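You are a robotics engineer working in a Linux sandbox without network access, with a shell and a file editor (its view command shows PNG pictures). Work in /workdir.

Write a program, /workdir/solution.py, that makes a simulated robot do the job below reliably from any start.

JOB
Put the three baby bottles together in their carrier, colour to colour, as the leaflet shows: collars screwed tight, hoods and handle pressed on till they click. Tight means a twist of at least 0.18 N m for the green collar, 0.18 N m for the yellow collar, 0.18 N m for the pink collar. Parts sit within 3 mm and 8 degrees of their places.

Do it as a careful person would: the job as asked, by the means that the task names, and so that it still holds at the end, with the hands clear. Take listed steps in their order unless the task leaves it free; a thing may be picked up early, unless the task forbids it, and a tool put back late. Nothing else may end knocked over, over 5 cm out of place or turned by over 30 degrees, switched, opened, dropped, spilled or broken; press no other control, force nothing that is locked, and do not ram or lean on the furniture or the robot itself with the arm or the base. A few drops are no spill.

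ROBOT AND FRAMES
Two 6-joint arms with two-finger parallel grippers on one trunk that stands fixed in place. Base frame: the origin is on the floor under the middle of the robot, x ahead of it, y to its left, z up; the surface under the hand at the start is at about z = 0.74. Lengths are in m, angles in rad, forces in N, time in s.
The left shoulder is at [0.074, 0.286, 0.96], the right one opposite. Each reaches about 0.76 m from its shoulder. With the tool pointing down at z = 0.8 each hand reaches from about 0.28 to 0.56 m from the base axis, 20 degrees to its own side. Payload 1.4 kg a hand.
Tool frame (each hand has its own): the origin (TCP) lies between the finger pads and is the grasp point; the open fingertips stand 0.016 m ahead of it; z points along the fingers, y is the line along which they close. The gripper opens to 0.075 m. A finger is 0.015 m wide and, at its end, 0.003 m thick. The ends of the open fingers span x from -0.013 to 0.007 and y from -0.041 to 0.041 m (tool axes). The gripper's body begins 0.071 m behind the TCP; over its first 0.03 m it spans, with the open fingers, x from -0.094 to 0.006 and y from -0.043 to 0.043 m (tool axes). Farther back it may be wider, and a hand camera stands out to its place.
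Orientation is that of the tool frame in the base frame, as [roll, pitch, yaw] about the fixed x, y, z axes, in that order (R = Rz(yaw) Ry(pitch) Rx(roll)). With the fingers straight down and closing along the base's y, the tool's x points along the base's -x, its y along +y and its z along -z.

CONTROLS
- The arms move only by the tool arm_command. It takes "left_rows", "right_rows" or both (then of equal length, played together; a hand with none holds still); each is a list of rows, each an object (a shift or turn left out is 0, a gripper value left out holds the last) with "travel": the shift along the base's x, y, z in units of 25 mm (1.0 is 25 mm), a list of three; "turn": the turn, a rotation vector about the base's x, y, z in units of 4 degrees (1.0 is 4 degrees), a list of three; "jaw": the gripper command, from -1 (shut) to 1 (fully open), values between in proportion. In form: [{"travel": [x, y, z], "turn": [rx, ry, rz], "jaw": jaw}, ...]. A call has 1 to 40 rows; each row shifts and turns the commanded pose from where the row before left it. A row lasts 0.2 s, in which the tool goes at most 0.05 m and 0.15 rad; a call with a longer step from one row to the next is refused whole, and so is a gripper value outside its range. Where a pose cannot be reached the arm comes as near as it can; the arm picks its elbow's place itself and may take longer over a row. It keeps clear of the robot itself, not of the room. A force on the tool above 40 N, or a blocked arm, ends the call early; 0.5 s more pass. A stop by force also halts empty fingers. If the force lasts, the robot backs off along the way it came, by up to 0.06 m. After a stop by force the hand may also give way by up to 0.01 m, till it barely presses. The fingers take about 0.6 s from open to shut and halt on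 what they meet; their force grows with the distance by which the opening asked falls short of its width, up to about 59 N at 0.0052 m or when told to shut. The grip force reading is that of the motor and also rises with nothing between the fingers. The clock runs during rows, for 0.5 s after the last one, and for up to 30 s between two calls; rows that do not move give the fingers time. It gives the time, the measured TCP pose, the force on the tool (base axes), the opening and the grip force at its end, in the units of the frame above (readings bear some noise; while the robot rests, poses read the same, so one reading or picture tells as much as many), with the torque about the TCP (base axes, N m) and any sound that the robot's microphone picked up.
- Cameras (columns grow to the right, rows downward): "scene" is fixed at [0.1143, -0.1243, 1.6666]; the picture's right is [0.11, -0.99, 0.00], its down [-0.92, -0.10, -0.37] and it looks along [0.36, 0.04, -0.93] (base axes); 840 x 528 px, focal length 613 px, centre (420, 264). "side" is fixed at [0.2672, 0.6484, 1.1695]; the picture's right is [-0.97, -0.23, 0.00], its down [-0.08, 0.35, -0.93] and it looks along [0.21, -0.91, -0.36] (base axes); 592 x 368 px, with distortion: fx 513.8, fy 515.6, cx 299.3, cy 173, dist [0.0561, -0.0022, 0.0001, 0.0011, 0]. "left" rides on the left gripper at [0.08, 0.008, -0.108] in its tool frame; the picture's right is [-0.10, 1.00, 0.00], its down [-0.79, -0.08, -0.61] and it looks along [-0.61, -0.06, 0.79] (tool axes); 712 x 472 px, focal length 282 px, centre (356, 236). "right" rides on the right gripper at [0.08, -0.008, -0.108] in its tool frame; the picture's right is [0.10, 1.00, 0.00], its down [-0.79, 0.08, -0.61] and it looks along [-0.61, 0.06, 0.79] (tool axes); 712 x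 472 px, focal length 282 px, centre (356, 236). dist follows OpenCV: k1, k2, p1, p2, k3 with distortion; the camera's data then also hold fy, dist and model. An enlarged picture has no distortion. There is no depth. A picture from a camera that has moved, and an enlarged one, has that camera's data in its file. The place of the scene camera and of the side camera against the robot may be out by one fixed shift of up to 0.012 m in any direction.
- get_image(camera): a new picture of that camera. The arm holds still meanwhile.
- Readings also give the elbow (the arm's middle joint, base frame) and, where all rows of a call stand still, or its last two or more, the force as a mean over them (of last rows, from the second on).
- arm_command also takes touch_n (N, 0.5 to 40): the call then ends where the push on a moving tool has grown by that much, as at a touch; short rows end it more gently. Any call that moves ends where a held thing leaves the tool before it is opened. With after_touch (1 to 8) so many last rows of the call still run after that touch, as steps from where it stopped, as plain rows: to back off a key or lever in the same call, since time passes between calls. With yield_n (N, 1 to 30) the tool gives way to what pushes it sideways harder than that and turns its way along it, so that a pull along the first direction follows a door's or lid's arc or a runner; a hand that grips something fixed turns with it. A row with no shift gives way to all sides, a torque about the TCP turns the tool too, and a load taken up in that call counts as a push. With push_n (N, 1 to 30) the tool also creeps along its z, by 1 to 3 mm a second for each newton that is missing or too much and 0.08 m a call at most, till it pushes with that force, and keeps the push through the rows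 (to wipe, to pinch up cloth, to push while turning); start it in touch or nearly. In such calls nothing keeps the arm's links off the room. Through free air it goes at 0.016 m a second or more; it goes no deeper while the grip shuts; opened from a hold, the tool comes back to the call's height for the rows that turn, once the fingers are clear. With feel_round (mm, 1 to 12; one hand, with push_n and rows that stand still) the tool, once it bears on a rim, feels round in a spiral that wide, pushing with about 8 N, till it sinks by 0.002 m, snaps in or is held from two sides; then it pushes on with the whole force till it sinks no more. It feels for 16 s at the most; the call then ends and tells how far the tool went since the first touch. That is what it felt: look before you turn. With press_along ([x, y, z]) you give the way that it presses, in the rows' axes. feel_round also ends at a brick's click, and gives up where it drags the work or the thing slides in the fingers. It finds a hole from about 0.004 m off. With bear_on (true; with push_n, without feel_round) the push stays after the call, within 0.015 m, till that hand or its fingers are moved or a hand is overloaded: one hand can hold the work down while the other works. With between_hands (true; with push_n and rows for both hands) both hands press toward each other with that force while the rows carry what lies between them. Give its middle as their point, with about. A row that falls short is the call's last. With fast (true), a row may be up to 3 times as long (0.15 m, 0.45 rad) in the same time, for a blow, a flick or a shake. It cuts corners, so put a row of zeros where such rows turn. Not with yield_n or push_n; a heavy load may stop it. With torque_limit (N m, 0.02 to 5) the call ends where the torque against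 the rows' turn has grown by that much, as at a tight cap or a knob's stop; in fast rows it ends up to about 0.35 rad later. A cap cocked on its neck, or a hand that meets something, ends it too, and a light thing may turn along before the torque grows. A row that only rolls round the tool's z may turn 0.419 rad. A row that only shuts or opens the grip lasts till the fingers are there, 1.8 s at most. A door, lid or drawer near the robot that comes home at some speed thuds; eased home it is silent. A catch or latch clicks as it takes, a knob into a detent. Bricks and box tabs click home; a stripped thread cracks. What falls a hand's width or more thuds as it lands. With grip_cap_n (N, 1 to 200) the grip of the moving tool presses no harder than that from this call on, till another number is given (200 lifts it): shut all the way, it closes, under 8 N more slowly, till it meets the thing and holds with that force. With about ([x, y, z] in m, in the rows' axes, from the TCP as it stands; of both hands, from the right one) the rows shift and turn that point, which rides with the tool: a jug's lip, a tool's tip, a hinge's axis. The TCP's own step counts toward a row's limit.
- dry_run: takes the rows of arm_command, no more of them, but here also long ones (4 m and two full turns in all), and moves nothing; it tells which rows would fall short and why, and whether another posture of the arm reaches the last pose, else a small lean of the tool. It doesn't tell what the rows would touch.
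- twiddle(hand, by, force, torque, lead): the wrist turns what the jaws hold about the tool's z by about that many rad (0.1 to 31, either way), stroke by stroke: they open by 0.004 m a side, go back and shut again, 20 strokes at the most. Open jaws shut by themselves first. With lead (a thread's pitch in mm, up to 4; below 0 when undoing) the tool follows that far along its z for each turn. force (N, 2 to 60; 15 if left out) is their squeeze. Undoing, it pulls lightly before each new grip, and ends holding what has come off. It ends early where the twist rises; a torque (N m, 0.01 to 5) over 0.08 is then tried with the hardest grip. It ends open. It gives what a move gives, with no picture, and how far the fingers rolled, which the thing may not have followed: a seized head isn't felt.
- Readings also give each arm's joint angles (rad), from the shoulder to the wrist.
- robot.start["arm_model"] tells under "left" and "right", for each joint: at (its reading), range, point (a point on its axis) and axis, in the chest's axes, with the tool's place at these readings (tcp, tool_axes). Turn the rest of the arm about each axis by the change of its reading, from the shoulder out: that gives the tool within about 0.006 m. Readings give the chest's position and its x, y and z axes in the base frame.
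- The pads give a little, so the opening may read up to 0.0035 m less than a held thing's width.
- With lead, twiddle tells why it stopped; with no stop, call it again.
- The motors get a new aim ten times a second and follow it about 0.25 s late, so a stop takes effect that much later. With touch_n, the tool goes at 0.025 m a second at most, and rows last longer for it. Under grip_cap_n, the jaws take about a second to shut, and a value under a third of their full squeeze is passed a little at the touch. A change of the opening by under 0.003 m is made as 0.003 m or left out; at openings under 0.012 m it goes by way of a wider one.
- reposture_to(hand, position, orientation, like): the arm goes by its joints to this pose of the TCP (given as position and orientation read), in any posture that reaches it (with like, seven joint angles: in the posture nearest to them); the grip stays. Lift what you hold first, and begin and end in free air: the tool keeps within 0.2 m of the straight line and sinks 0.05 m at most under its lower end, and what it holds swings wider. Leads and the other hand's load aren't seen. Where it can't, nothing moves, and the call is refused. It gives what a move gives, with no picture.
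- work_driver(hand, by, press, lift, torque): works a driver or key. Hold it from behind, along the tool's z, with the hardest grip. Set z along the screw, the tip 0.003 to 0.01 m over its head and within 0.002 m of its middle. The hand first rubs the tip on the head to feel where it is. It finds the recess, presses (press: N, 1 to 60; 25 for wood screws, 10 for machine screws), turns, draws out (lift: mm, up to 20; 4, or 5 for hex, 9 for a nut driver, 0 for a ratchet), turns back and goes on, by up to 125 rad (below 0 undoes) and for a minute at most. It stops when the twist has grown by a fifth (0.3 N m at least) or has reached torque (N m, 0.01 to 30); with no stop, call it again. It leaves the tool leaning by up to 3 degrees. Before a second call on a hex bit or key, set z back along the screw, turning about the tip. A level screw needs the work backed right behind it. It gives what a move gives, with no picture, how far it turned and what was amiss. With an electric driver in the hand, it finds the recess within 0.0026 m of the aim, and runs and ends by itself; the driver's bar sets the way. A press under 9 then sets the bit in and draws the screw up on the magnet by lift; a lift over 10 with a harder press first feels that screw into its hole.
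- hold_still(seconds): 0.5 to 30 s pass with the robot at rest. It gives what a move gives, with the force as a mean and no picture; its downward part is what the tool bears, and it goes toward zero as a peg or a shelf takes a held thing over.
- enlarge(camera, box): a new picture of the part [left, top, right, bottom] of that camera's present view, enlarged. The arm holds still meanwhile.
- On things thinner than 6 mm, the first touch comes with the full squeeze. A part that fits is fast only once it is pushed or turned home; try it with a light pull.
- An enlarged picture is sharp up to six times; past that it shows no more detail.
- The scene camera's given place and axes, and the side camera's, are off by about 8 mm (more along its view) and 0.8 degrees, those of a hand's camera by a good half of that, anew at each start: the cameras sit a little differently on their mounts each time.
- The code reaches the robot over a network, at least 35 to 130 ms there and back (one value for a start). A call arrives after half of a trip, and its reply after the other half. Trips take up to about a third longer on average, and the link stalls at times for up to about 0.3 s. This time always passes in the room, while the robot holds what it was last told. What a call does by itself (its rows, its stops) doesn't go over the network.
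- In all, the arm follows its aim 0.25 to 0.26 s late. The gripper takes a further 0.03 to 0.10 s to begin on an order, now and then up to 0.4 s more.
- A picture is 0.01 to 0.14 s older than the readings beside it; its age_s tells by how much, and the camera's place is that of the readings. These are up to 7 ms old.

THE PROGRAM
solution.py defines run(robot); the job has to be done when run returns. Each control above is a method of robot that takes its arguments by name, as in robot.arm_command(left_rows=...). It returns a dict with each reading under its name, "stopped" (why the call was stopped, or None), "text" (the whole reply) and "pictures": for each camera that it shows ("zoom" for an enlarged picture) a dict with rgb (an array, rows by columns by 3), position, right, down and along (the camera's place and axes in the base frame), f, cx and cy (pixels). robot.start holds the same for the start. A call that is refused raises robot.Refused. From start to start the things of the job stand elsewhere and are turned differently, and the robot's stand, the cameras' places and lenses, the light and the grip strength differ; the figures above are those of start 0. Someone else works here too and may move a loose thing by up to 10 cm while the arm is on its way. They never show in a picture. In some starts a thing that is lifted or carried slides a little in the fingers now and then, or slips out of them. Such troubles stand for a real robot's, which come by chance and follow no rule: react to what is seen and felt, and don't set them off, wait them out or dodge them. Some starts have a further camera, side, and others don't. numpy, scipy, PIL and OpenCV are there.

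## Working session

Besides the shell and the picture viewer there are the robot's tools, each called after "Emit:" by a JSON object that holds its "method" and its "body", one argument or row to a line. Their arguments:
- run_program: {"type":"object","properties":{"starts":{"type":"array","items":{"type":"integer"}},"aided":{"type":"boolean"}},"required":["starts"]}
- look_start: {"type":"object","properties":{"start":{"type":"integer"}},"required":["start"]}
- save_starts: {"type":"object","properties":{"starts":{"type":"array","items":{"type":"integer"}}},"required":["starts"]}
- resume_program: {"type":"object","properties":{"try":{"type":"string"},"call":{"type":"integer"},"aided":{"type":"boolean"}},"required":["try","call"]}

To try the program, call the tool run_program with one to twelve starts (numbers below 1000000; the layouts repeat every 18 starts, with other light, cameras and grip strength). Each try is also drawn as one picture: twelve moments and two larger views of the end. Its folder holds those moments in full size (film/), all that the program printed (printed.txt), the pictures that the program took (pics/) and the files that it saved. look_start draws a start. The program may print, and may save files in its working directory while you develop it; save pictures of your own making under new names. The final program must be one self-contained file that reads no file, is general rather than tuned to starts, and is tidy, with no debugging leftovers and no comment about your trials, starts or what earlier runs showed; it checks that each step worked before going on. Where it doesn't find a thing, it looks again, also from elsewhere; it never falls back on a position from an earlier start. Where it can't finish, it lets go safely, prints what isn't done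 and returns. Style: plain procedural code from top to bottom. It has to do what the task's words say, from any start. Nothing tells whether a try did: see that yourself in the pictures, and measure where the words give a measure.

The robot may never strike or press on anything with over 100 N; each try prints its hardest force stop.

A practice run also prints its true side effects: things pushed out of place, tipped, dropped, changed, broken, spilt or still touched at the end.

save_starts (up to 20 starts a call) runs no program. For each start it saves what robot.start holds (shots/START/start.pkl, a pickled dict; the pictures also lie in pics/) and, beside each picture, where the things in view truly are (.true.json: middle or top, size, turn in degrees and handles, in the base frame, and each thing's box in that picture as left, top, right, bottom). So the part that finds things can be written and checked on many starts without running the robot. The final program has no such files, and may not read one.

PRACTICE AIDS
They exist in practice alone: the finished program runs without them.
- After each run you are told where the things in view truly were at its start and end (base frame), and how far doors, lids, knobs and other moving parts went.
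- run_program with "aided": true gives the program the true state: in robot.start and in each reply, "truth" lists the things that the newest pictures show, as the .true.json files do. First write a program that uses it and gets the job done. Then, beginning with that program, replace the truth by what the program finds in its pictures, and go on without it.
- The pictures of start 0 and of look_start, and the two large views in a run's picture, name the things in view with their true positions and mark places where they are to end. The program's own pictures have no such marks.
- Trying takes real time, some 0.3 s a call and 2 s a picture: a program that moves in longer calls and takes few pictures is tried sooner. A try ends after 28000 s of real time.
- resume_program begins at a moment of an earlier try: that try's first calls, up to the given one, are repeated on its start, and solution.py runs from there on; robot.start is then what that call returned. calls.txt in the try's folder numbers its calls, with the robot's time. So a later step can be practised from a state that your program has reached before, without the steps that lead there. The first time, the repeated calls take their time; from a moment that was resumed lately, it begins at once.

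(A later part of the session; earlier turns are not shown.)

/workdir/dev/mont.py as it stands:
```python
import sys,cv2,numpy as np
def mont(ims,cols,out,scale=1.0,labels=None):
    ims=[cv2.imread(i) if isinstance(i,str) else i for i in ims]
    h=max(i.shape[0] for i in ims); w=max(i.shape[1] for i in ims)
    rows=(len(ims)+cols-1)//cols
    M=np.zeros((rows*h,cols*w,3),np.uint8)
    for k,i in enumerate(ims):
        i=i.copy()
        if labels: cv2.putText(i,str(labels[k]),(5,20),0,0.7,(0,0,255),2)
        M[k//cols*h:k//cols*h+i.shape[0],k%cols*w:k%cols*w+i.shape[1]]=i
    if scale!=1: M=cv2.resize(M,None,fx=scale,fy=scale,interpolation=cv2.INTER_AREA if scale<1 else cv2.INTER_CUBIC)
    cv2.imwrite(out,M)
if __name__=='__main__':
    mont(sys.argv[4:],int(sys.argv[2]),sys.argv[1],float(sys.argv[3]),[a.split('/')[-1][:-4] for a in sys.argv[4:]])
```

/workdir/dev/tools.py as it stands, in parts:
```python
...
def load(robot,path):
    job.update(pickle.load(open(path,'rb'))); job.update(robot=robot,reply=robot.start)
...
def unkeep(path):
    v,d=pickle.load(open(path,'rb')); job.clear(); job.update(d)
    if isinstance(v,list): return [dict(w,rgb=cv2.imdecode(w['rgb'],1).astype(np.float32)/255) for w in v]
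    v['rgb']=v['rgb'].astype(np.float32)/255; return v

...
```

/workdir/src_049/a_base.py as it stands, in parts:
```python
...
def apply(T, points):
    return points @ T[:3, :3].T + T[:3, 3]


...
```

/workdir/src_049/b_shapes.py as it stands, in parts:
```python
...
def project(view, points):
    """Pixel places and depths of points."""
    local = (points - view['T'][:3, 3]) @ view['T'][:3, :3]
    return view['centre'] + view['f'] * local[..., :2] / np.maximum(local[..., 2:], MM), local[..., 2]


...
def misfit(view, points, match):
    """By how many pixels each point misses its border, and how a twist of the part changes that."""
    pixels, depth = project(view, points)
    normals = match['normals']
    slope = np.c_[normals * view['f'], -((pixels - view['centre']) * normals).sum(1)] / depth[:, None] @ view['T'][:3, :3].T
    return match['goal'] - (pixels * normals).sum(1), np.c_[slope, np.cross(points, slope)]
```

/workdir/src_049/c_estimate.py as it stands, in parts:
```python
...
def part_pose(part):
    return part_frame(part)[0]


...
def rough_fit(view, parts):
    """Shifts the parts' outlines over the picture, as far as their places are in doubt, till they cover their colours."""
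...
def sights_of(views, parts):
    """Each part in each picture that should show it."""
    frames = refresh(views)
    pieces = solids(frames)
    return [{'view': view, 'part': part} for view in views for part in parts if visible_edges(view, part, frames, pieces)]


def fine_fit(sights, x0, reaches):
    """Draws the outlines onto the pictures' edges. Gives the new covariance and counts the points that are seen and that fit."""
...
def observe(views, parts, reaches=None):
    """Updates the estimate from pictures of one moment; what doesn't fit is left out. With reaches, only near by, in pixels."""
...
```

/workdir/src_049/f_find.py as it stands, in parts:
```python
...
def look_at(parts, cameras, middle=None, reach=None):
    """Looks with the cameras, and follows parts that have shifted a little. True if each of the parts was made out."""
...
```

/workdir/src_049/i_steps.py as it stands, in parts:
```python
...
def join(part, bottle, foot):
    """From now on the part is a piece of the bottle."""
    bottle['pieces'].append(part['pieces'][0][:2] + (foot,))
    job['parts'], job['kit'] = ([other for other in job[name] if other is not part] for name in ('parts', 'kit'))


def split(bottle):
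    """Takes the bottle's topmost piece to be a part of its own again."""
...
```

```bash
cd /workdir; cat lg.sh m.sh; cat dev/hooks.py; grep -n "handle" runs/049_start60/log.txt | cut -c1-220 | tail -80
```

```text
#!/bin/bash
# lg.sh run [from-call] [to-call] : log without picture lines
f=$(ls -d runs/$1* | head -1)/log.txt
awk -v a=${2:-0} -v b=${3:-99999} '{c=substr($2,2)+0; if(c>=a&&c<=b)print}' $f | grep -v -E "${SKIP:-^[0-9]+s c[0-9]+ t[0-9]+ +(\[v|tried|travel)}" | sed 's/np.float64//g; s/  */ /g' | cut -c1-${W:-170}
#!/bin/bash
# m.sh run cols scale n1 n2 ... : montage of debug pictures
r=$1; c=$2; s=$3; shift 3; f=""
for n in "$@"; do f="$f $(ls runs/$r/v$(printf %03d $n).jpg)"; done
python3 -c "
import sys; sys.path.insert(0,'dev')
from mont import mont
mont(sys.argv[1:],$c,'view/a.png',$s)" $f
from tools import *
import tools,traceback,os
KEEP=True
class Counting:
    def __init__(s,r,n=0): s.r=r; s.n=n; s.start=r.start; s.Refused=r.Refused; s.truth=None; s.spent={}
    def __getattr__(s,k):
        def f(**a):
            s.n+=1; t=time.time(); r=getattr(s.r,k)(**a); c=s.spent.setdefault(k,[0,0]); c[0]+=1; c[1]+=time.time()-t
            if r.get('truth'): s.truth=r['truth']
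            return r
        return f
def fmt(a):
    if isinstance(a,np.ndarray): return np.array2string(a,precision=3 if abs(a).max()<1.3 and a.size==3 or a.size==2 and abs(a).max()<.8 else 1,suppress_small=True)
    if isinstance(a,float): return ('%.4f' if abs(a)<.08 else '%.2f')%a
    if isinstance(a,dict): return ' '.join(f'{k}={fmt(v)}' for k,v in a.items())
    return str(a)
def install(robot,n=0,pictures=True):
    R=Counting(robot,n); log=open('log.txt','w'); T0=time.time()
    def hook(*a,view=None,quiet=False,truth=None,checkpoint=None,keep=False):
        if keep:
            if KEEP and (len(keep)>1 or any(p['holder'] for p in job['parts'])): tools.keep(keep,'%03d'%(job.get('n',0)+1))
            return
        s=' '.join(fmt(x) for x in a)
        if view is not None:
            if pictures or not quiet: draw(view,f'c{R.n} '+s[:60])
            s+=f" [v{job.get('n')} {view['camera']} "+' '.join(f"{p['kind'][:2]}{f:.2f}/{n}" for p in job['parts'] for c,f,n in p.get('per',[]) if c==view['camera'] and n and (view['f']>400 and view['camera']!='scene' or f<.5))+']'
        if truth is not None and R.truth:
            tp=[t for t in truth_parts(R.truth) if t[0]==truth['kind'] and t[1]==truth['colour']]
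            if tp:
                t=min(tp,key=lambda t:np.linalg.norm(t[2][:3,3]-part_pose(truth)[:3,3]))[3]; s+=f" TRUE {t['centre'][:2]} z{t['foot_top_z'][0]} y{t['yaw']} t{t['tilt']}"
        if checkpoint:
            d={k:v for k,v in job.items() if k not in('robot','dev','reply')}; d['last']={k:v for k,v in job['reply'].items() if k not in('pictures','truth')}
            pickle.dump(d,open(f'c{R.n}.pkl','wb')); s+=f' <{checkpoint} c{R.n}>'
        print(f"{time.time()-T0:.0f}s c{R.n} t{job['reply']['t']:.0f}",s,file=log,flush=True)
        if a and isinstance(a[0],str) and a[0].split()[0].isupper() and a[0]!='REPLY': print(f'c{R.n}',s[:200])
    job['dev']=hook
    return R,log,T0
def restore(R,path):
    d=pickle.load(open(path,'rb')); job.update(d); job.update(robot=R,reply=d['last'])
def guarded(f,robot,path=None,pictures=True):
    R,log,T0=install(robot,int(os.path.basename(path)[1:-4]) if path else 0,pictures)
    if path: restore(R,path)
    try: f(R)
    except Exception: s=traceback.format_exc(); print(s[-500:]); print(s,file=log)
    print('real %.0fs'%(time.time()-T0),'calls',R.n,'cpu %.0f'%time.process_time(),'rss',__import__('resource').getrusage(0).ru_maxrss//1000); log.close()
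1140:2656s c1039 t1724   refit white handle 0.21 [v345 left ha0.24/138]
1142:2657s c1040 t1724 FORGET white handle [0.469 0.287 0.896]
1144:2769s c1045 t1728 tried white handle 0.76 [ 0.643 -0.125  0.74 ] 1.00 True
1148:2785s c1048 t1762 closely white handle False [ 0.646 -0.125  0.747] [-0.02  0.    1.  ] [v349 right bo0.92/48 bo0.94/173 bo0.84/153 ca0.84/192]
1151:2853s c1054 t1770 tried white handle 0.65 [0.735 0.03  0.753] 0.50 True
1155:2869s c1057 t1803 closely white handle False [0.735 0.029 0.755] [-0.632  0.603  0.488] [v352 left bo0.88/146 bo0.93/46 bo0.83/224 ca0.81/279]
1158:2936s c1063 t1815 tried white handle 0.72 [0.698 0.368 0.755] 0.0000 True
1163:2954s c1067 t1851 closely white handle False [0.702 0.37  0.753] [-0.029  0.999  0.023] [v355 left ]
1165:3021s c1072 t1860 tried white handle 0.65 [ 0.687 -0.135  0.755] 0.26 True
1170:3037s c1076 t1897 closely white handle False [ 0.688 -0.137  0.753] [ 0.716 -0.642  0.275] [v358 right bo0.86/80 bo0.87/92 bo0.87/68 ca0.84/182]
1172:3110s c1081 t1904 searched right ['white handle'] [v359 right bo0.91/231 bo0.90/258 bo0.90/266 ca0.95/369]
1175:3175s c1087 t1939 tried white handle 0.63 [0.439 0.246 0.872] -0.71 True
1179:3187s c1090 t1972 closely white handle True [0.467 0.294 0.895] [ 0.312 -0.46  -0.832] [v362 left ca1.00/12 ha0.72/78]
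1180:3191s c1090 t1972 SHIFT white handle [0.467 0.294 0.895] [ 0.312 -0.46  -0.832] cost=162.14 hand=left tilt=-0.10 turn=-0.96 -0.0130 <shift c1090>
1182:3191s c1090 t1972 BALK white handle left 0.72 None
1183:3195s c1090 t1972 SHIFT white handle [0.467 0.294 0.895] [ 0.312 -0.46  -0.832] cost=167.14 hand=left tilt=-0.10 turn=-0.96 -0.0130 <shift c1090>
1185:3195s c1090 t1972 BALK white handle left 0.72 None
1186:3199s c1090 t1972 SHIFT white handle [0.467 0.294 0.895] [ 0.312 -0.46  -0.832] cost=172.14 hand=left tilt=-0.10 turn=-0.96 -0.0130 <shift c1090>
1188:3199s c1090 t1972 BALK white handle left 0.72 None
1189:3204s c1090 t1972 SHIFT white handle [0.467 0.294 0.895] [ 0.312 -0.46  -0.832] cost=177.14 hand=left tilt=-0.10 turn=-0.96 -0.0130 <shift c1090>
1191:3204s c1090 t1972 BALK white handle left 0.72 None
1192:3208s c1090 t1972 SHIFT white handle [0.467 0.294 0.895] [ 0.312 -0.46  -0.832] cost=179.71 hand=left tilt=0.10 turn=2.18 -0.0130 <shift c1090>
1196:3220s c1093 t2002   refit white handle 0.0641 [v365 left ha0.09/302]
1199:3224s c1095 t2008   refit white handle 0.09 [v367 right ha0.19/286]
1200:3224s c1095 t2008 FORGET white handle [0.467 0.294 0.895]
1203:3331s c1101 t2016 tried white handle 0.79 [ 0.643 -0.125  0.74 ] 1.00 True
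1207:3346s c1104 t2049 tried white handle 0.79 [ 0.661 -0.113  0.74 ] 1.00 True
1208:3346s c1104 t2049 closely white handle True [ 0.653 -0.118  0.744] [-0.015 -0.012  1.   ] [v370 right bo0.86/57 bo0.96/173 bo0.83/151 ca0.85/191 ha0.79/194]
1209:3346s c1104 t2049 == next white handle [ 0.653 -0.118] right 2.9 <handle c1104>
1214:3353s c1110 t2063 at white handle right tilt 57 turn 0 miss [-0.556 -0.483  0.617] 0.73
1221:3367s c1117 t2072   refit white handle 0.57 [v376 left bo0.81/434 bo0.95/151 bo0.87/370 ca0.84/491 ha0.24/160]
1222:3367s c1117 t2072   refit white handle 0.57 [v377 right ha0.17/296]
1239:3380s c1128 t2088   refit white handle 0.44 [v380 left bo0.73/416 bo0.98/81 bo0.87/279 ca0.91/596 ha0.21/170]
1240:3380s c1128 t2088   refit white handle 0.44 [v381 right ha0.24/221]
1244:3385s c1130 t2088   refit white handle 0.36 [v384 left bo0.84/282 bo0.94/101 bo0.89/244 ca0.87/268 ha0.70/10]
1245:3385s c1130 t2088   refit white handle 0.36 [v385 right ha0.27/85]
1248:3390s c1132 t2088   refit white handle 0.46 [v388 left bo0.84/282 bo0.94/101 bo0.91/244 ca0.85/267 ha0.26/108]
1249:3390s c1132 t2088   refit white handle 0.46 [v389 right ha0.18/212]
1252:3395s c1134 t2088   refit white handle 0.30 [v392 left bo0.90/282 bo0.89/102 bo0.87/244 ca0.77/295 ha0.29/147]
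1253:3395s c1134 t2088   refit white handle 0.30 [v393 right ha0.22/194]
1269:3416s c1141 t2124 FORGET white handle [0.419 0.042 0.741]
1274:3424s c1149 t2132 closely white handle True [0.416 0.038 0.741] [-0.006  0.002  1.   ] [v397 left bo0.90/20 bo0.93/14 ca0.65/81 ha0.93/246]
1275:3424s c1149 t2132 == next white handle [0.416 0.038] right 2.0 <handle c1149>
1280:3430s c1154 t2142   refit white handle 0.67 [v400 right ha0.38/185]
1281:3430s c1155 t2144 at white handle right tilt 57 turn 20 miss [ 0.046 -0.462 -0.072] 0.67
1288:3444s c1162 t2159   refit white handle 0.44 [v404 left bo0.83/427 bo0.88/148 bo0.86/367 ca0.86/506 ha0.27/107]
1289:3444s c1162 t2159   refit white handle 0.44 [v405 right ha0.18/170]
1300:3456s c1171 t2166   refit white handle 0.51 [v413 left bo0.82/430 bo0.91/141 bo0.85/359 ca0.87/530 ha0.33/86]
1301:3456s c1171 t2166   refit white handle 0.51 [v414 right ha0.24/166]
1317:3468s c1182 t2181   refit white handle 0.59 [v417 left bo0.72/420 bo1.00/83 bo0.84/280 ca0.91/595 ha0.25/102]
1318:3468s c1182 t2181   refit white handle 0.59 [v418 right ha0.23/148]
1322:3475s c1185 t2185   refit white handle 0.35 [v421 left bo0.62/309 bo0.97/63 bo0.92/173 ca0.91/637 ha0.14/83]
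1323:3475s c1185 t2185   refit white handle 0.35 [v422 right ]
1327:3485s c1188 t2189   refit white handle 0.16 [v425 left bo0.60/301 bo0.97/59 bo0.92/166 ca0.92/640 ha0.21/34]
1328:3485s c1188 t2189   refit white handle 0.16 [v426 right ha0.32/66]
1331:3489s c1190 t2189   refit white handle 0.19 [v429 left bo0.72/300 bo0.98/59 bo0.95/166 ca0.92/640 ha0.27/55]
1332:3489s c1190 t2189   refit white handle 0.19 [v430 right ha0.16/210]
1333:3489s c1190 t2189 FORGET white handle [ 0.642 -0.126  0.747]
1339:3502s c1200 t2208 closely white handle False [ 0.647 -0.125  0.763] [-0.016  0.003  1.   ] [v433 right bo0.90/71 bo0.92/177 bo0.88/145 ca0.79/218]
1342:3571s c1206 t2217 tried white handle 0.69 [0.627 0.119 0.837] -0.50 True
1346:3587s c1209 t2250 closely white handle False [0.629 0.125 0.837] [ 0.644 -0.579 -0.5  ] [v436 left bo0.89/136 bo0.94/50 bo0.83/229 ca0.81/281]
1349:3662s c1215 t2261 tried white handle 0.74 [0.698 0.375 0.755] 0.0000 True
1354:3680s c1219 t2297 closely white handle False [0.698 0.373 0.755] [-0.003  1.     0.002] [v439 left ]
1356:3754s c1224 t2306 tried white handle 0.77 [ 0.645 -0.142  0.897] -0.87 True
1361:3771s c1228 t2344 closely white handle False [ 0.644 -0.144  0.897] [ 0.493 -0.107 -0.863] [v442 right bo1.00/23 bo0.93/135 bo0.94/31 ca0.82/124]
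1363:3851s c1233 t2351 tried white handle 0.63 [0.612 0.249 0.837] -0.50 True
1368:3871s c1237 t2389 closely white handle False [0.612 0.248 0.836] [ 0.667  0.566 -0.484] [v445 left bo0.93/82 bo0.94/47 bo0.84/51 ca0.83/86]
1370:3933s c1242 t2397 tried white handle 0.68 [0.641 0.155 0.837] -0.50 True
1374:3949s c1245 t2430 closely white handle False [0.643 0.16  0.838] [ 0.703 -0.495 -0.512] [v448 left bo0.87/173 bo0.93/82 bo0.82/177 ca0.73/255]
1380:3961s c1254 t2444 tried white handle 0.67 [ 0.654 -0.113  0.912] -0.97 True
1381:3961s c1254 t2444 closely white handle True [ 0.646 -0.123  0.915] [ 0.246  0.17  -0.954] [v451 right bo0.88/65 bo0.94/164 bo0.82/141 ca0.86/182 ha0.67/185]
1382:3961s c1254 t2444 SHIFT white handle [ 0.646 -0.123  0.915] [ 0.246  0.17  -0.954] cost=inf None <shift c1254>
1383:3965s c1254 t2444 SWEEP white handle None <sweep c1254>
1398:RuntimeError: the white handle is out of reach
1401:3974s c1255 t2458 SHIFT white handle [ 0.646 -0.123  0.915] [ 0.246  0.17  -0.954] cost=inf None <shift c1255>
1402:3979s c1255 t2458 SWEEP white handle None <sweep c1255>
1417:RuntimeError: the white handle is out of reach
1419:3984s c1255 t2458 SHIFT white handle [ 0.646 -0.123  0.915] [ 0.246  0.17  -0.954] cost=inf None <shift c1255>
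1420:3989s c1255 t2458 SWEEP white handle None <sweep c1255>
1435:RuntimeError: the white handle is out of reach
```

```bash
cd /workdir; SKIP='home|creep|pre ' W=230 ./lg.sh 049_start60 1000 1045 | tail -50; ./m.sh 049_start60 3 0.7 376 377 380 381 384 385
```

```text
2494s c1003 t1634 [v317 left bo0.74/423 bo0.91/95 ha0.53/102 bo0.85/286 ca0.91/600]
2494s c1003 t1634 [v318 right ]
2496s c1003 t1634 refit white handle 0.61 [v319 left bo0.74/423 bo0.91/95 ha0.12/179 bo0.85/286 ca0.91/600]
2496s c1003 t1634 refit white handle 0.61 [v320 right ha0.21/257]
2496s c1003 t1634 off [-1. 2.3 3.4] 0.0 True 0.61 0.91
2502s c1009 t1641 [v321 left bo0.74/422 bo0.89/83 ha0.68/103 bo0.84/282 ca0.89/604]
2503s c1009 t1641 [v322 right ]
2504s c1009 t1641 refit white handle 0.66 [v323 left bo0.74/422 bo0.89/83 ha0.12/186 bo0.84/282 ca0.89/604]
2504s c1009 t1641 refit white handle 0.66 [v324 right ha0.15/208]
2504s c1009 t1641 off [0.1 0.8 2.3] 0.1 True 0.66 0.89
2511s c1012 t1646 [v325 left bo0.72/306 bo0.98/60 ha0.24/94 bo0.94/171 ca0.94/654]
2511s c1012 t1646 [v326 right bo0.49/253 ha0.46/72]
2513s c1012 t1646 refit white handle 0.34 [v327 left bo0.72/306 bo0.98/60 ha0.16/171 bo0.94/171 ca0.94/654]
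2513s c1012 t1646 refit white handle 0.34 [v328 right bo0.49/253 ha0.18/136]
2513s c1012 t1646 lowered 1.3 [-0.9, -0.1, 1.6]
2525s c1015 t1650 [v329 left bo0.73/302 bo0.97/59 ha0.41/56 bo0.92/167 ca0.91/656]
2525s c1015 t1650 [v330 right ha0.27/102]
2527s c1015 t1650 refit white handle 0.32 [v331 left bo0.73/302 bo0.97/59 ha0.31/59 bo0.92/167 ca0.91/656]
2527s c1015 t1650 refit white handle 0.32 [v332 right ha0.20/226]
2530s c1017 t1650 [v333 left bo0.71/303 bo0.90/59 ha0.17/36 bo0.96/169 ca0.90/656]
2530s c1017 t1650 [v334 right ha0.20/79]
2533s c1017 t1650 refit white handle 0.19 [v335 left bo0.71/303 bo0.90/59 ha0.28/50 bo0.96/169 ca0.90/656]
2533s c1017 t1650 refit white handle 0.19 [v336 right ha0.18/213]
2533s c1017 t1650 FORGET white handle [ 0.642 -0.126 0.747]
2534s c1018 t1657 travel left [0.246 0.467 1.02 ] (9, (0.6490944909441354)) 15
2536s c1019 t1661 travel right [ 0.246 -0.467 1.02 ] (5, (0.6302742379506988)) 15
2540s c1024 t1665 searched scene [] [v337 scene ]
2541s c1024 t1665 travel right [ 0.517 -0.217 0.943] (1, (0.4297058121108637)) 11
2543s c1026 t1670 [v338 right ]
2546s c1027 t1670 closely white handle False [ 0.646 -0.126 0.748] [-0.019 0.001 1. ] [v339 right bo0.83/60 bo0.95/172 bo0.84/146 ca0.81/188]
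2546s c1027 t1670 travel right [ 0.246 -0.467 1.02 ] (1, (0.45095495818510106)) 11
2549s c1028 t1676 travel left [0.353 0.238 1. ] (1, (0.26541473337608945)) 8
2630s c1033 t1678 tried white handle 0.68 [0.442 0.221 0.872] -0.71 True
2631s c1033 t1678 searched left [] [v340 left bo0.64/25 bo0.94/158 bo0.90/104 ca0.85/202 ha0.68/72]
2631s c1033 t1678 travel left [0.438 0.314 0.954] (1, (0.2233926636246444)) 7
2642s c1035 t1711 [v341 left ha0.17/122]
2646s c1036 t1711 tried white handle 0.72 [0.47 0.285 0.897] -0.87 True
2646s c1036 t1711 closely white handle True [0.469 0.287 0.896] [ 0.295 -0.431 -0.853] [v342 left ca0.86/22 ha0.72/79]
2649s c1036 t1711 SHIFT white handle [0.469 0.287 0.896] [ 0.295 -0.431 -0.853] cost=123.32 hand=left tilt=0.94 turn=1.22 -0.0130 <shift c1036>
2649s c1036 t1711 travel left [0.501 0.224 0.944] (61, (0.49247925948727006)) 21
2655s c1038 t1724 [v343 left ha0.21/140]
2655s c1039 t1724 [v344 left ha0.21/140]
2656s c1039 t1724 refit white handle 0.21 [v345 left ha0.24/138]
2657s c1040 t1724 [v346 right ]
2657s c1040 t1724 FORGET white handle [0.469 0.287 0.896]
2657s c1040 t1724 travel left [0.246 0.467 1.02 ] (14, (0.5473550224691829)) 10
2769s c1045 t1728 tried white handle 0.76 [ 0.643 -0.125 0.74 ] 1.00 True
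2769s c1045 t1728 searched scene [] [v347 scene ]
2769s c1045 t1728 travel right [ 0.516 -0.218 0.936] (1, (0.4230380053853068)) 11
```

View /workdir/view/a.png

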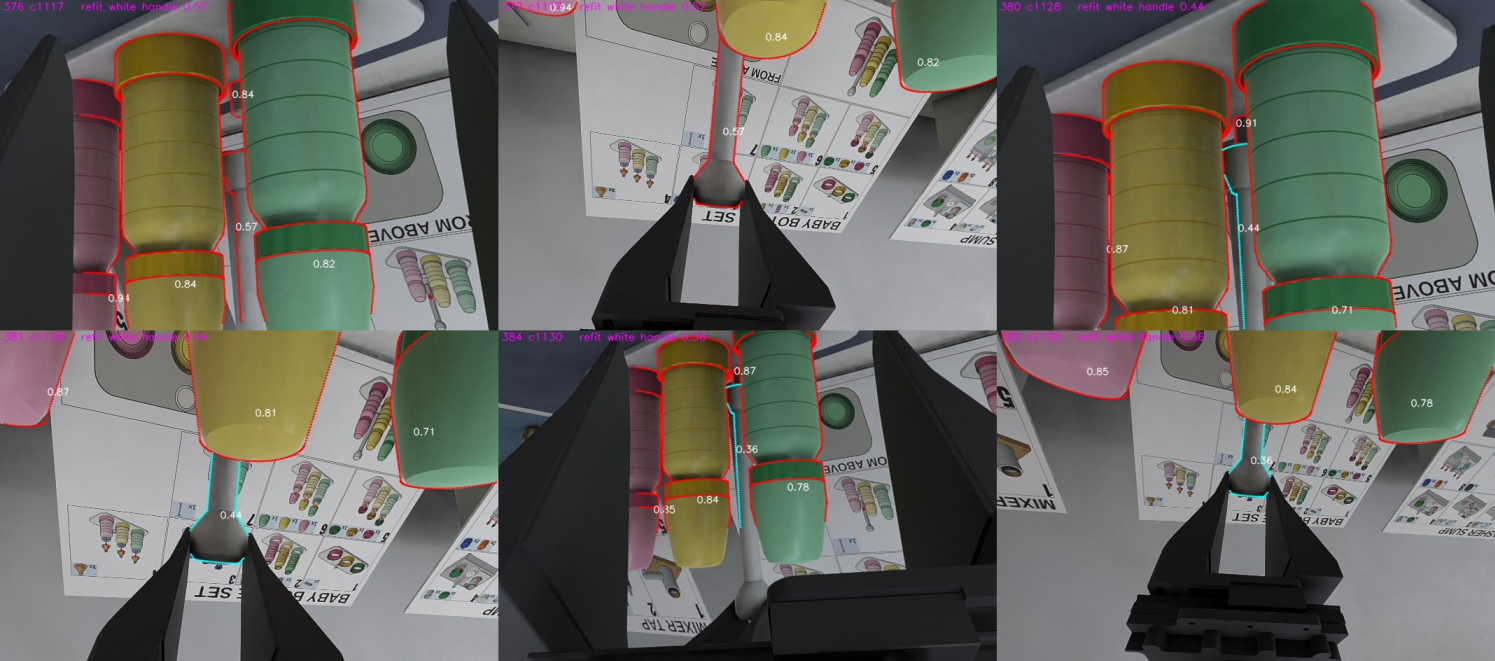

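```bash
cd /workdir; cat dev/tools.py; cat dev/t_pair.py; ls runs/049_start60/k_* | tail -40
```

```text
import sys,pickle,time; sys.path.insert(0,'/workdir/src'); sys.path.insert(0,'/workdir/dev')
from i_steps import *
np.set_printoptions(precision=2,suppress=True,linewidth=200)
def truth_parts(truth):
    out=[]
    for t in truth:
        w=t['name'].split(); kind={'insert':'vent'}.get(w[-1],w[-1])
        if kind not in SHAPES and kind!='carrier': continue
        c={'vent':'blue','teat':'amber','carrier':'white'}.get(kind,w[0])
        out.append((kind,c,pose([t['centre'][0],t['centre'][1],t['foot_top_z'][0]],rot(UP*t['yaw']*DEG) if kind=='carrier' else np.eye(3)),t))
    return out
def from_truth(truth,s=0.001):
    for kind,c,T,t in truth_parts(truth):
        job['parts'].append(add_part(kind,c,T,[s,s,.0002,.001,.001,.01 if kind=='carrier' else 0]))
def draw(view,name,parts=None,scale=1):
    im=np.ascontiguousarray(np.clip(view['rgb'][:,:,::-1]*255,0,255).astype(np.uint8))
    if scale!=1: im=cv2.resize(im,None,fx=scale,fy=scale,interpolation=cv2.INTER_CUBIC)
    fr=all_frames(); view['T']=camera_frame(view['camera'],fr)[0]; pcs=solids(fr)
    for p in parts or job['parts']:
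        T=part_frame(p,fr)[0]; u=None
        for c,e in visible_edges(view,p,fr,pcs):
            U=project(view,apply(T,e['points']))[0]
            for u in U: cv2.circle(im,tuple(int(t) for t in((u+.5)*scale-.5)*8),7,(0,0,255) if p['fit']>.5 else (255,255,0),-1,cv2.LINE_AA,3)
        if u is not None: cv2.putText(im,f"{p['fit']:.2f}",tuple(int(t) for t in U.mean(0)*scale),0,.45,(255,255,255),1,cv2.LINE_AA)
    job['n']=job.get('n',0)+1
    cv2.putText(im,f"{job['n']} {name}",(4,14),0,.5,(255,0,255),1,cv2.LINE_AA)
    cv2.imwrite(f"v{job['n']:03d}.jpg",im,[1,88])
def save(name):
    pickle.dump({k:v for k,v in job.items() if k not in('robot','reply')},open(name+'.pkl','wb'))
def load(robot,path):
    job.update(pickle.load(open(path,'rb'))); job.update(robot=robot,reply=robot.start)
def get_part(kind,colour=None,near=None):
    c=[p for p in job['parts'] if p['kind']==kind and colour in(None,p['colour'])]
    if near is not None: c.sort(key=lambda p:np.linalg.norm(part_pose(p)[:2,3]-near[:2]))
    return c[0]
def truth_now(kind,near,cam='scene'):
    tr=[t for t in truth_parts(job['robot'].get_image(camera=cam)['truth']) if t[0]==kind]
    t=min(tr,key=lambda t:np.linalg.norm(t[2][:3,3]-near))[3]
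    return {k:t[k] for k in('name','centre','yaw','tilt','foot_top_z')}
def status(h):
    r=job['reply']; return f"t{r['t']:.1f} F{np.round(r[h+'_ft_force'],1)} M{np.round(r[h+'_moment'],2)} w{r[h+'_width']} g{r[h+'_gripper_force']} {r['stopped'] or ''} {r.get('sound','')}"
def calibrate(hand):
    f=add_part('fingers','black',np.eye(4),np.zeros(6),hand)
    v=take_picture(hand,tool_pose(hand)[:3,3],2); observe(v,[f]); draw(v,'fingers',[f]); print(hand,'eye',job['x'][job['mount slot'][hand]]*1e3,f['fit'])
def at(h,p,tilt,dyaw=0): p=np.array(p); return pose(p,leaning(heading(h,p)+dyaw*DEG,tilt*DEG))
def rep(p): T=part_pose(p); return f"{p['name']} {np.round(T[:3,3]*1e3,1)} tilt {np.round(T[:2,2]/DEG,1)} fit {p['fit']:.2f}/{p['seen']}"
def keep(views,name):
    d={k:v for k,v in job.items() if k not in('robot','kept','log','dev')}; d['reply']={k:v for k,v in job['reply'].items() if k not in('pictures','truth')}
    vs=[dict({k:view[k] for k in('camera','f','centre','T')},rgb=cv2.imencode('.png',np.clip(view['rgb']*255,0,255).round().astype(np.uint8))[1]) for view in views]
    pickle.dump((vs,d),open(f"k_{name}.pkl",'wb'))
def unkeep(path):
    v,d=pickle.load(open(path,'rb')); job.clear(); job.update(d)
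    if isinstance(v,list): return [dict(w,rgb=cv2.imdecode(w['rgb'],1).astype(np.float32)/255) for w in v]
    v['rgb']=v['rgb'].astype(np.float32)/255; return v

def torques(h):
    r=job['reply']; T=read_pose(h); a=posture(h,T); J=np.c_[np.cross(a['axes'],T[:3,3]-a['points']),a['axes']]
    return J@np.r_[r[h+'_ft_force'],r[h+'_moment']]
def merge(base,p,z):
    base['pieces'].append((p['kind'],p['colour'],UP*z)); job['parts']=[q for q in job['parts'] if q is not p]

def truths(cam,names):
    tr=job['robot'].get_image(camera=cam)['truth']
    return ' | '.join(f"{t['name'].split()[-1]} {np.round(np.array(t['centre'][:2])*1e3).astype(int)} z{t['foot_top_z'][0]} y{t['yaw']} t{t['tilt']}" for n in names for t in tr if t['name']==n)
from tools import *
import tools,os,f_find
from mont import mont
run,a,b=sys.argv[1:4]
vb=unkeep(f'/workdir/runs/{run}/k_{int(b):03d}.pkl'); va=unkeep(f'/workdir/runs/{run}/k_{int(a):03d}.pkl')
part=[p for p in job['parts'] if p['holder']][0]
base=min([p for p in job['parts'] if p['kind']=='bottle' and p is not part],key=lambda p:np.linalg.norm((part_pose(p)-part_pose(part))[:2,3]))
views=[va,vb]
def show(s): print(s,part['per'],base['per'],'off',(part_pose(part)[:3,3]-part_pose(base)[:3,3])*1e3,'lean',part_pose(part)[:2,2]/DEG,'in hand',in_hand(part)[:3,3]*1e3,opening(part['holder']))
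observe(views,job['parts']); show('observe')
for mover,s in ways_off(part):
    refit(views,part,mover,s,pivot_of(part)); show('refit')
observe(views,job['parts'],(4,3)); show('again')
os.chdir('/tmp'); job['n']=0
for v in views: draw(v,'x')
mont(['/tmp/v001.jpg','/tmp/v002.jpg'],2,'/workdir/view/a.png',1)
runs/049_start60/k_278.pkl
runs/049_start60/k_279.pkl
runs/049_start60/k_281.pkl
runs/049_start60/k_283.pkl
runs/049_start60/k_285.pkl
runs/049_start60/k_287.pkl
runs/049_start60/k_289.pkl
runs/049_start60/k_291.pkl
runs/049_start60/k_295.pkl
runs/049_start60/k_297.pkl
runs/049_start60/k_299.pkl
runs/049_start60/k_301.pkl
runs/049_start60/k_303.pkl
runs/049_start60/k_305.pkl
runs/049_start60/k_307.pkl
runs/049_start60/k_312.pkl
runs/049_start60/k_313.pkl
runs/049_start60/k_317.pkl
runs/049_start60/k_321.pkl
runs/049_start60/k_325.pkl
runs/049_start60/k_329.pkl
runs/049_start60/k_333.pkl
runs/049_start60/k_373.pkl
runs/049_start60/k_374.pkl
runs/049_start60/k_378.pkl
runs/049_start60/k_382.pkl
runs/049_start60/k_386.pkl
runs/049_start60/k_390.pkl
runs/049_start60/k_394.pkl
runs/049_start60/k_401.pkl
runs/049_start60/k_402.pkl
runs/049_start60/k_406.pkl
runs/049_start60/k_407.pkl
runs/049_start60/k_409.pkl
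runs/049_start60/k_410.pkl
runs/049_start60/k_411.pkl
runs/049_start60/k_415.pkl
runs/049_start60/k_419.pkl
runs/049_start60/k_423.pkl
runs/049_start60/k_427.pkl
```

```bash
cd /workdir; cat > dev/t_points.py <<'E'
"""t_points.py run k kind : per point result of the fit"""
from tools import *
import os
from mont import mont
run,k,kind=sys.argv[1:4]
ims=[]
for kk in k.split(','):
    views=unkeep(f'/workdir/runs/{run}/k_{int(kk):03d}.pkl')
    c=[p for p in job['parts'] if p['kind']==kind]; part=([p for p in c if p['holder']] or c)[0]
    observe(views,[p for p in job['parts'] if p is not part])
    for v in views: rough_fit(v,[part])
    s=sights_of(views,[part]); fine_fit(s,job['x'].copy(),(16,10,6,4,3))
    for sight in s:
        v=sight['view']; T=part_pose(part)
        im=np.ascontiguousarray(np.clip(v['rgb'][:,:,::-1]*255*1.4,0,255).astype(np.uint8)); U=[]
        tol=1+0.2*MM*v['f']/np.linalg.norm(T[:3,3]-v['T'][:3,3])
        for m in sight['matches']:
            P=apply(T,m['points']); miss=misfit(v,P,m)[0]; u=project(v,P)[0]; U.append(u)
        U=np.concatenate(U); lo=np.maximum(U.min(0)-30,0).astype(int); hi=(U.max(0)+30).astype(int); sc=min(700/(hi-lo)[1],500/(hi-lo)[0])
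        im=cv2.resize(im[lo[1]:hi[1],lo[0]:hi[0]],None,fx=sc,fy=sc,interpolation=cv2.INTER_CUBIC)
        for m in sight['matches']:
            P=apply(T,m['points']); miss=misfit(v,P,m)[0]; u=project(v,P)[0]
            for p,e,w in zip(u,miss,m['weight']):
                col=(0,255,0) if abs(e)<tol and w>.38 else (0,255,255) if abs(e)<tol and w>0 else (255,0,0) if w==0 else (0,0,255)
                cv2.circle(im,tuple(int(t) for t in ((p-lo+.5)*sc-.5)*8),10,col,-1,cv2.LINE_AA,3)
        cv2.putText(im,f"{kk} {v['camera']} {sight['good']}/{sight['seen']}",(4,14),0,.5,(255,0,255),1)
        out=np.zeros((700,500,3),np.uint8); out[:min(700,im.shape[0]),:min(500,im.shape[1])]=im[:700,:500]; ims.append(out)
        print(kk,v['camera'],sight['good'],sight['seen'])
while len(ims)%4: ims.append(0*ims[0])
cv2.imwrite('/workdir/view/a.png',np.vstack([np.hstack(ims[i:i+4]) for i in range(0,len(ims),4)]))
E
cd dev; python3 t_points.py 049_start60 374,378,382,329 handle
```

```text
374 left 24 97
374 right 127 169
378 left 46 112
378 right 82 117
382 left 24 67
382 right 47 90
329 left 11 71
329 right 14 92
```

View /workdir/view/a.png

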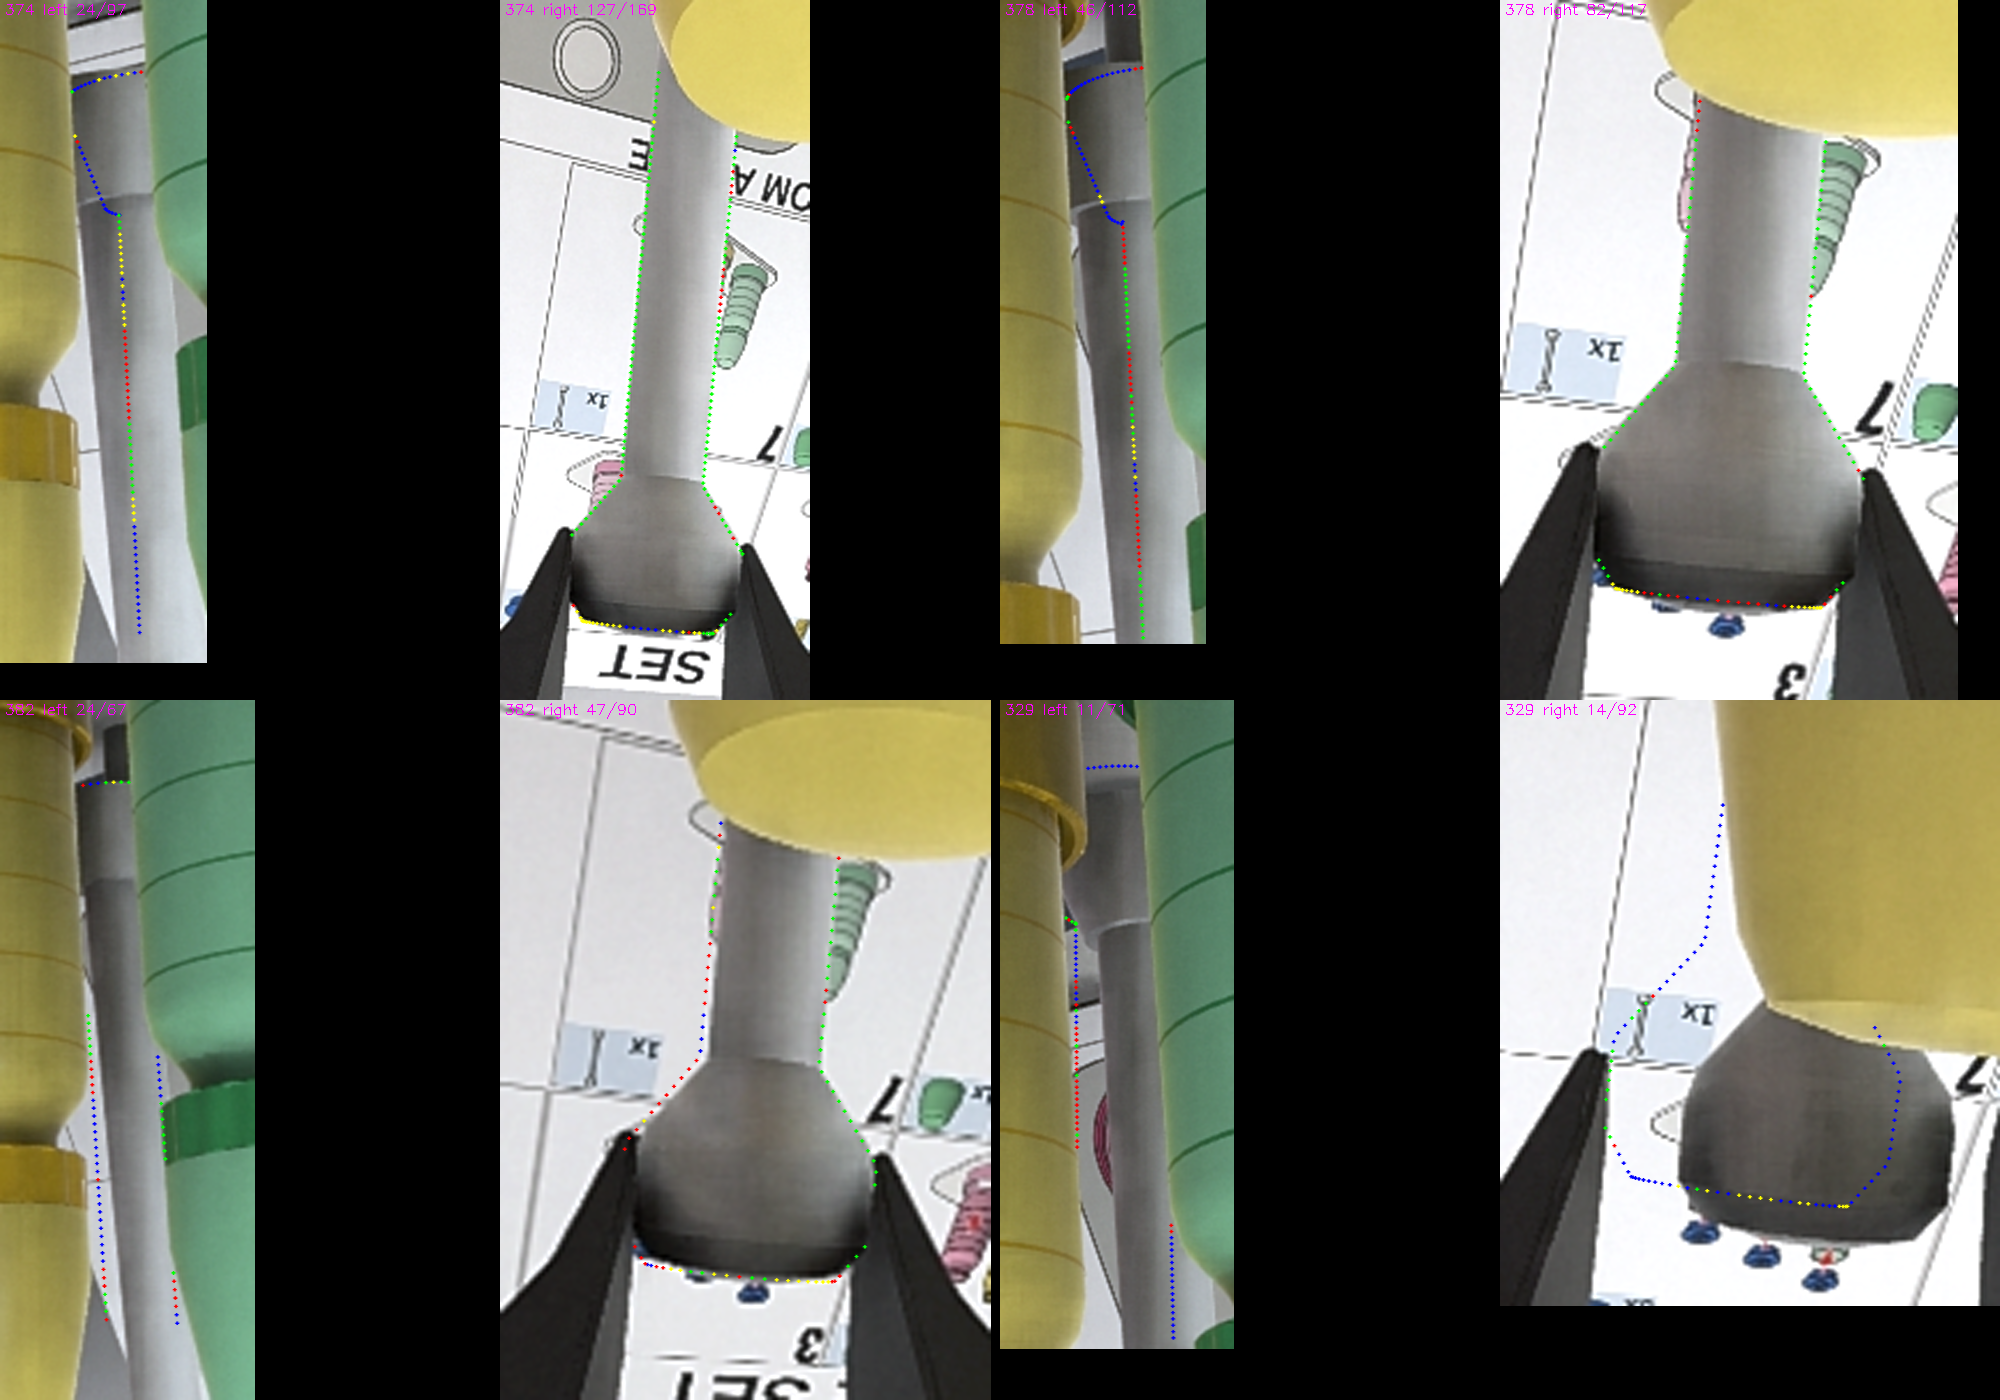

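```bash
cd /workdir; cat > dev/t_handle.py <<'E'
"""handle fits on saved pairs"""
from tools import *
import os,glob,f_find,c_estimate
out=[]
files=pickle.load(open('/tmp/handle_files.pkl','rb')) if os.path.exists('/tmp/handle_files.pkl') else None
if files is None:
    files=[]
    for f in sorted(glob.glob('/workdir/runs/049*/k_*.pkl')):
        v,d=pickle.load(open(f,'rb'))
        h=[p for p in d['parts'] if p['kind']=='handle']
        if h and len(v)==2 and (h[0]['holder'] or np.linalg.norm(h[0]['local'][2,3]-.747)<.001 and any(p['kind']=='bottle' and len(p['pieces'])==5 for p in d['parts'])): files.append(f)
    pickle.dump(files,open('/tmp/handle_files.pkl','wb'))
sel=files[int(sys.argv[2])::int(sys.argv[3])]
res={}
for f in sel:
    views=unkeep(f); part=[p for p in job['parts'] if p['kind']=='handle'][0]; ca=[p for p in job['parts'] if p['kind']=='carrier'][0]; job['kit']=job['parts']
    f_find.look=lambda *a: (observe(views,job['parts']),views)[1]
    t=time.time(); f_find.look_at([part,ca],HANDS)
    off=(part_pose(part)[:3,3]-apply(part_pose(ca),PEG_AT))*1e3
    res[f]=(part['fit'],part['seen'],off,part_pose(part)[:2,2]/DEG,ca['fit'],time.time()-t,part['holder'])
pickle.dump(res,open(f'/tmp/h_{sys.argv[1]}_{sys.argv[2]}.pkl','wb'))
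E
cat > dev/t_handle_cmp.py <<'E'
import pickle,glob,sys,numpy as np
np.set_printoptions(precision=1,suppress=True)
R=[]
for n in sys.argv[1:]:
    d={}
    for f in glob.glob(f'/tmp/h_{n}_*.pkl'): d.update(pickle.load(open(f,'rb')))
    R.append(d)
for f in sorted(R[0]):
    if max(abs(d[f][0]-R[0][f][0]) for d in R)>.04 or min(d[f][0] for d in R)<.62: print(f[-22:-4],str(R[0][f][6])[0],' | '.join(f"{d[f][0]:.2f}/{d[f][1]:3d} {d[f][2]} {d[f][3]}" for d in R))
print(len(R[0]),[(round(np.mean([v[0] for v in d.values()]),3),sum(v[0]<.5 for v in d.values()),round(sum(v[5] for v in d.values()))) for d in R])
E
cd dev; export OMP_NUM_THREADS=1; python3 t_handle.py a 0 1000; (python3 t_handle.py a 0 2 & python3 t_handle.py a 1 2; wait); python3 t_handle_cmp.py a
```

```text
/049_start53/k_352 N 0.00/  0 [-0.3 -0.1  0.7] [0. 0.]
/049_start57/k_311 r 0.61/310 [ 1.3 -3.9 38.5] [0.  0.3]
/049_start57/k_315 r 0.61/234 [-1.2  2.8 19.7] [-0.3 -0.2]
/049_start57/k_319 r 0.59/245 [-0.3  0.8 21.8] [-0. -0.]
/049_start57/k_323 r 0.32/250 [4.4 1.5 8.6] [-0.6 -0.4]
/049_start57/k_331 r 0.55/220 [ 0.3 -0.9  2.8] [-0.2  0.1]
/049_start57/k_335 N 0.55/224 [ 0.2 -0.7  0.4] [0.1 0.1]
/049_start57/k_341 N 0.00/  0 [ 0.4 -0.2  0.4] [-0.   0.1]
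/049_start58/k_309 N 0.00/  0 [-0.5 -0.8  0.8] [0.3 0.2]
/049_start58/k_317 N 0.00/  0 [-0.5 -0.7  0.6] [0.2 0.2]
/049_start60/k_313 r 0.59/267 [-0.3 -3.4 38.1] [ 0.5 -0.2]
/049_start60/k_317 r 0.61/213 [-1.   2.3 21.4] [ 0. -0.]
/049_start60/k_325 r 0.33/165 [0.4 0.1 1.3] [ 0. -0.]
/049_start60/k_329 N 0.22/154 [-0.3 -0.1 -0. ] [0. 0.]
/049_start60/k_333 N 0.19/115 [-0.2 -0.  -0. ] [0. 0.]
/049_start60/k_374 r 0.57/265 [ 3.1 -1.9 42.4] [-0.6  0.5]
/049_start60/k_378 r 0.44/216 [-2.2  2.6 19.4] [ 0.3 -0.1]
/049_start60/k_382 r 0.36/159 [-2.3  2.6 19.3] [ 0.3 -0.1]
/049_start60/k_386 r 0.47/167 [-2.6  3.  15.7] [-1.1 -0.7]
/049_start60/k_390 r 0.31/183 [-3.1  2.6 15.7] [-0.3 -0.4]
/049_start60/k_415 r 0.58/213 [-0.4  0.3 19.4] [ 0.1 -0.3]
/049_start60/k_419 r 0.35/178 [0.  0.1 3.4] [-0.  -0.2]
/049_start60/k_423 N 0.25/152 [-0.  0. -0.] [0. 0.]
/049_start60/k_427 N 0.19/113 [-0.   0.1 -0. ] [0. 0.]
/049_start62/k_325 N 0.00/  0 [-0.4  0.1  0.8] [ 0. -0.]
/049_start62/k_333 N 0.00/  0 [-0.2 -0.1  0.6] [0. 0.]
/049_start64/k_343 N 0.42/372 [-0.1 -0.8  0. ] [-1.1  0.1]
/049_start64/k_361 l 0.58/194 [ 0.1 -0.6 21.4] [0.1 0.1]
/049_start64/k_365 l 0.40/144 [ 3.9 -0.2 11.4] [-0.8  0.1]
/049_start64/k_369 l 0.57/187 [-1.  -1.5 20.5] [-0.1  0.1]
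/049_start64/k_373 l 0.60/218 [-0.8 -0.1 19.5] [-0.  -0.2]
/049_start64/k_377 l 0.32/134 [ 5.6 -0.9 15.6] [-1.1  0.4]
/049_start64/k_381 l 0.60/216 [-3.7  1.  21.2] [ 1.3 -0.5]
/049_start64/k_385 l 0.53/195 [-1.   0.5 21. ] [-0.1 -0.1]
/049_start64/k_389 l 0.58/222 [-1.8  1.2 22.4] [ 0.5 -0.5]
/049_start64/k_397 l 0.57/176 [-0.6 -2.1 20.8] [0. 0.]
/049_start64/k_401 l 0.59/213 [-1.2 -0.  18. ] [ 0.1 -0.5]
/049_start64/k_405 l 0.44/ 86 [ 7.4 -4.6 16.9] [-1.5  0.6]
/049_start64/k_409 l 0.39/221 [ 0.6  0.9 19.3] [-0.  -0.2]
/049_start64/k_417 l 0.60/168 [-1.6 -1.6 19.5] [ 0.4 -0.1]
/049_start64/k_425 l 0.59/229 [ 0.4  1.6 20.6] [0.2 0. ]
/049_start64/k_429 l 0.61/203 [ 0.1  0.3 19.2] [0.2 0.4]
/049_start64/k_433 l 0.46/ 91 [ 8.3 -4.5 16.6] [-1.4  1.2]
/049_start64/k_448 l 0.62/286 [ 0.6  2.1 19.3] [0.3 0.1]
/049_start64/k_452 l 0.56/255 [-1.1 -1.1 19.7] [ 0.  -0.1]
/049_start64/k_456 l 0.60/274 [-1.8 -0.7 21.9] [0.4 0.1]
/049_start64/k_460 l 0.54/247 [-0.7 -1.3 19.9] [0.1 0.3]
/049_start64/k_464 l 0.62/291 [ 0.9  2.1 20. ] [-0.1  0.1]
/049_start64/k_468 l 0.51/282 [ 0.1  0.6 22.2] [ 0.  -0.1]
/049_start64/k_472 l 0.58/229 [-0.7 -0.2  3.3] [-0.3 -0.3]
/049_start64/k_476 N 0.55/211 [-0.3  0.5 -2.7] [ 0.1 -0.7]
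107 [(np.float64(0.62), np.int64(23), 158)]
```

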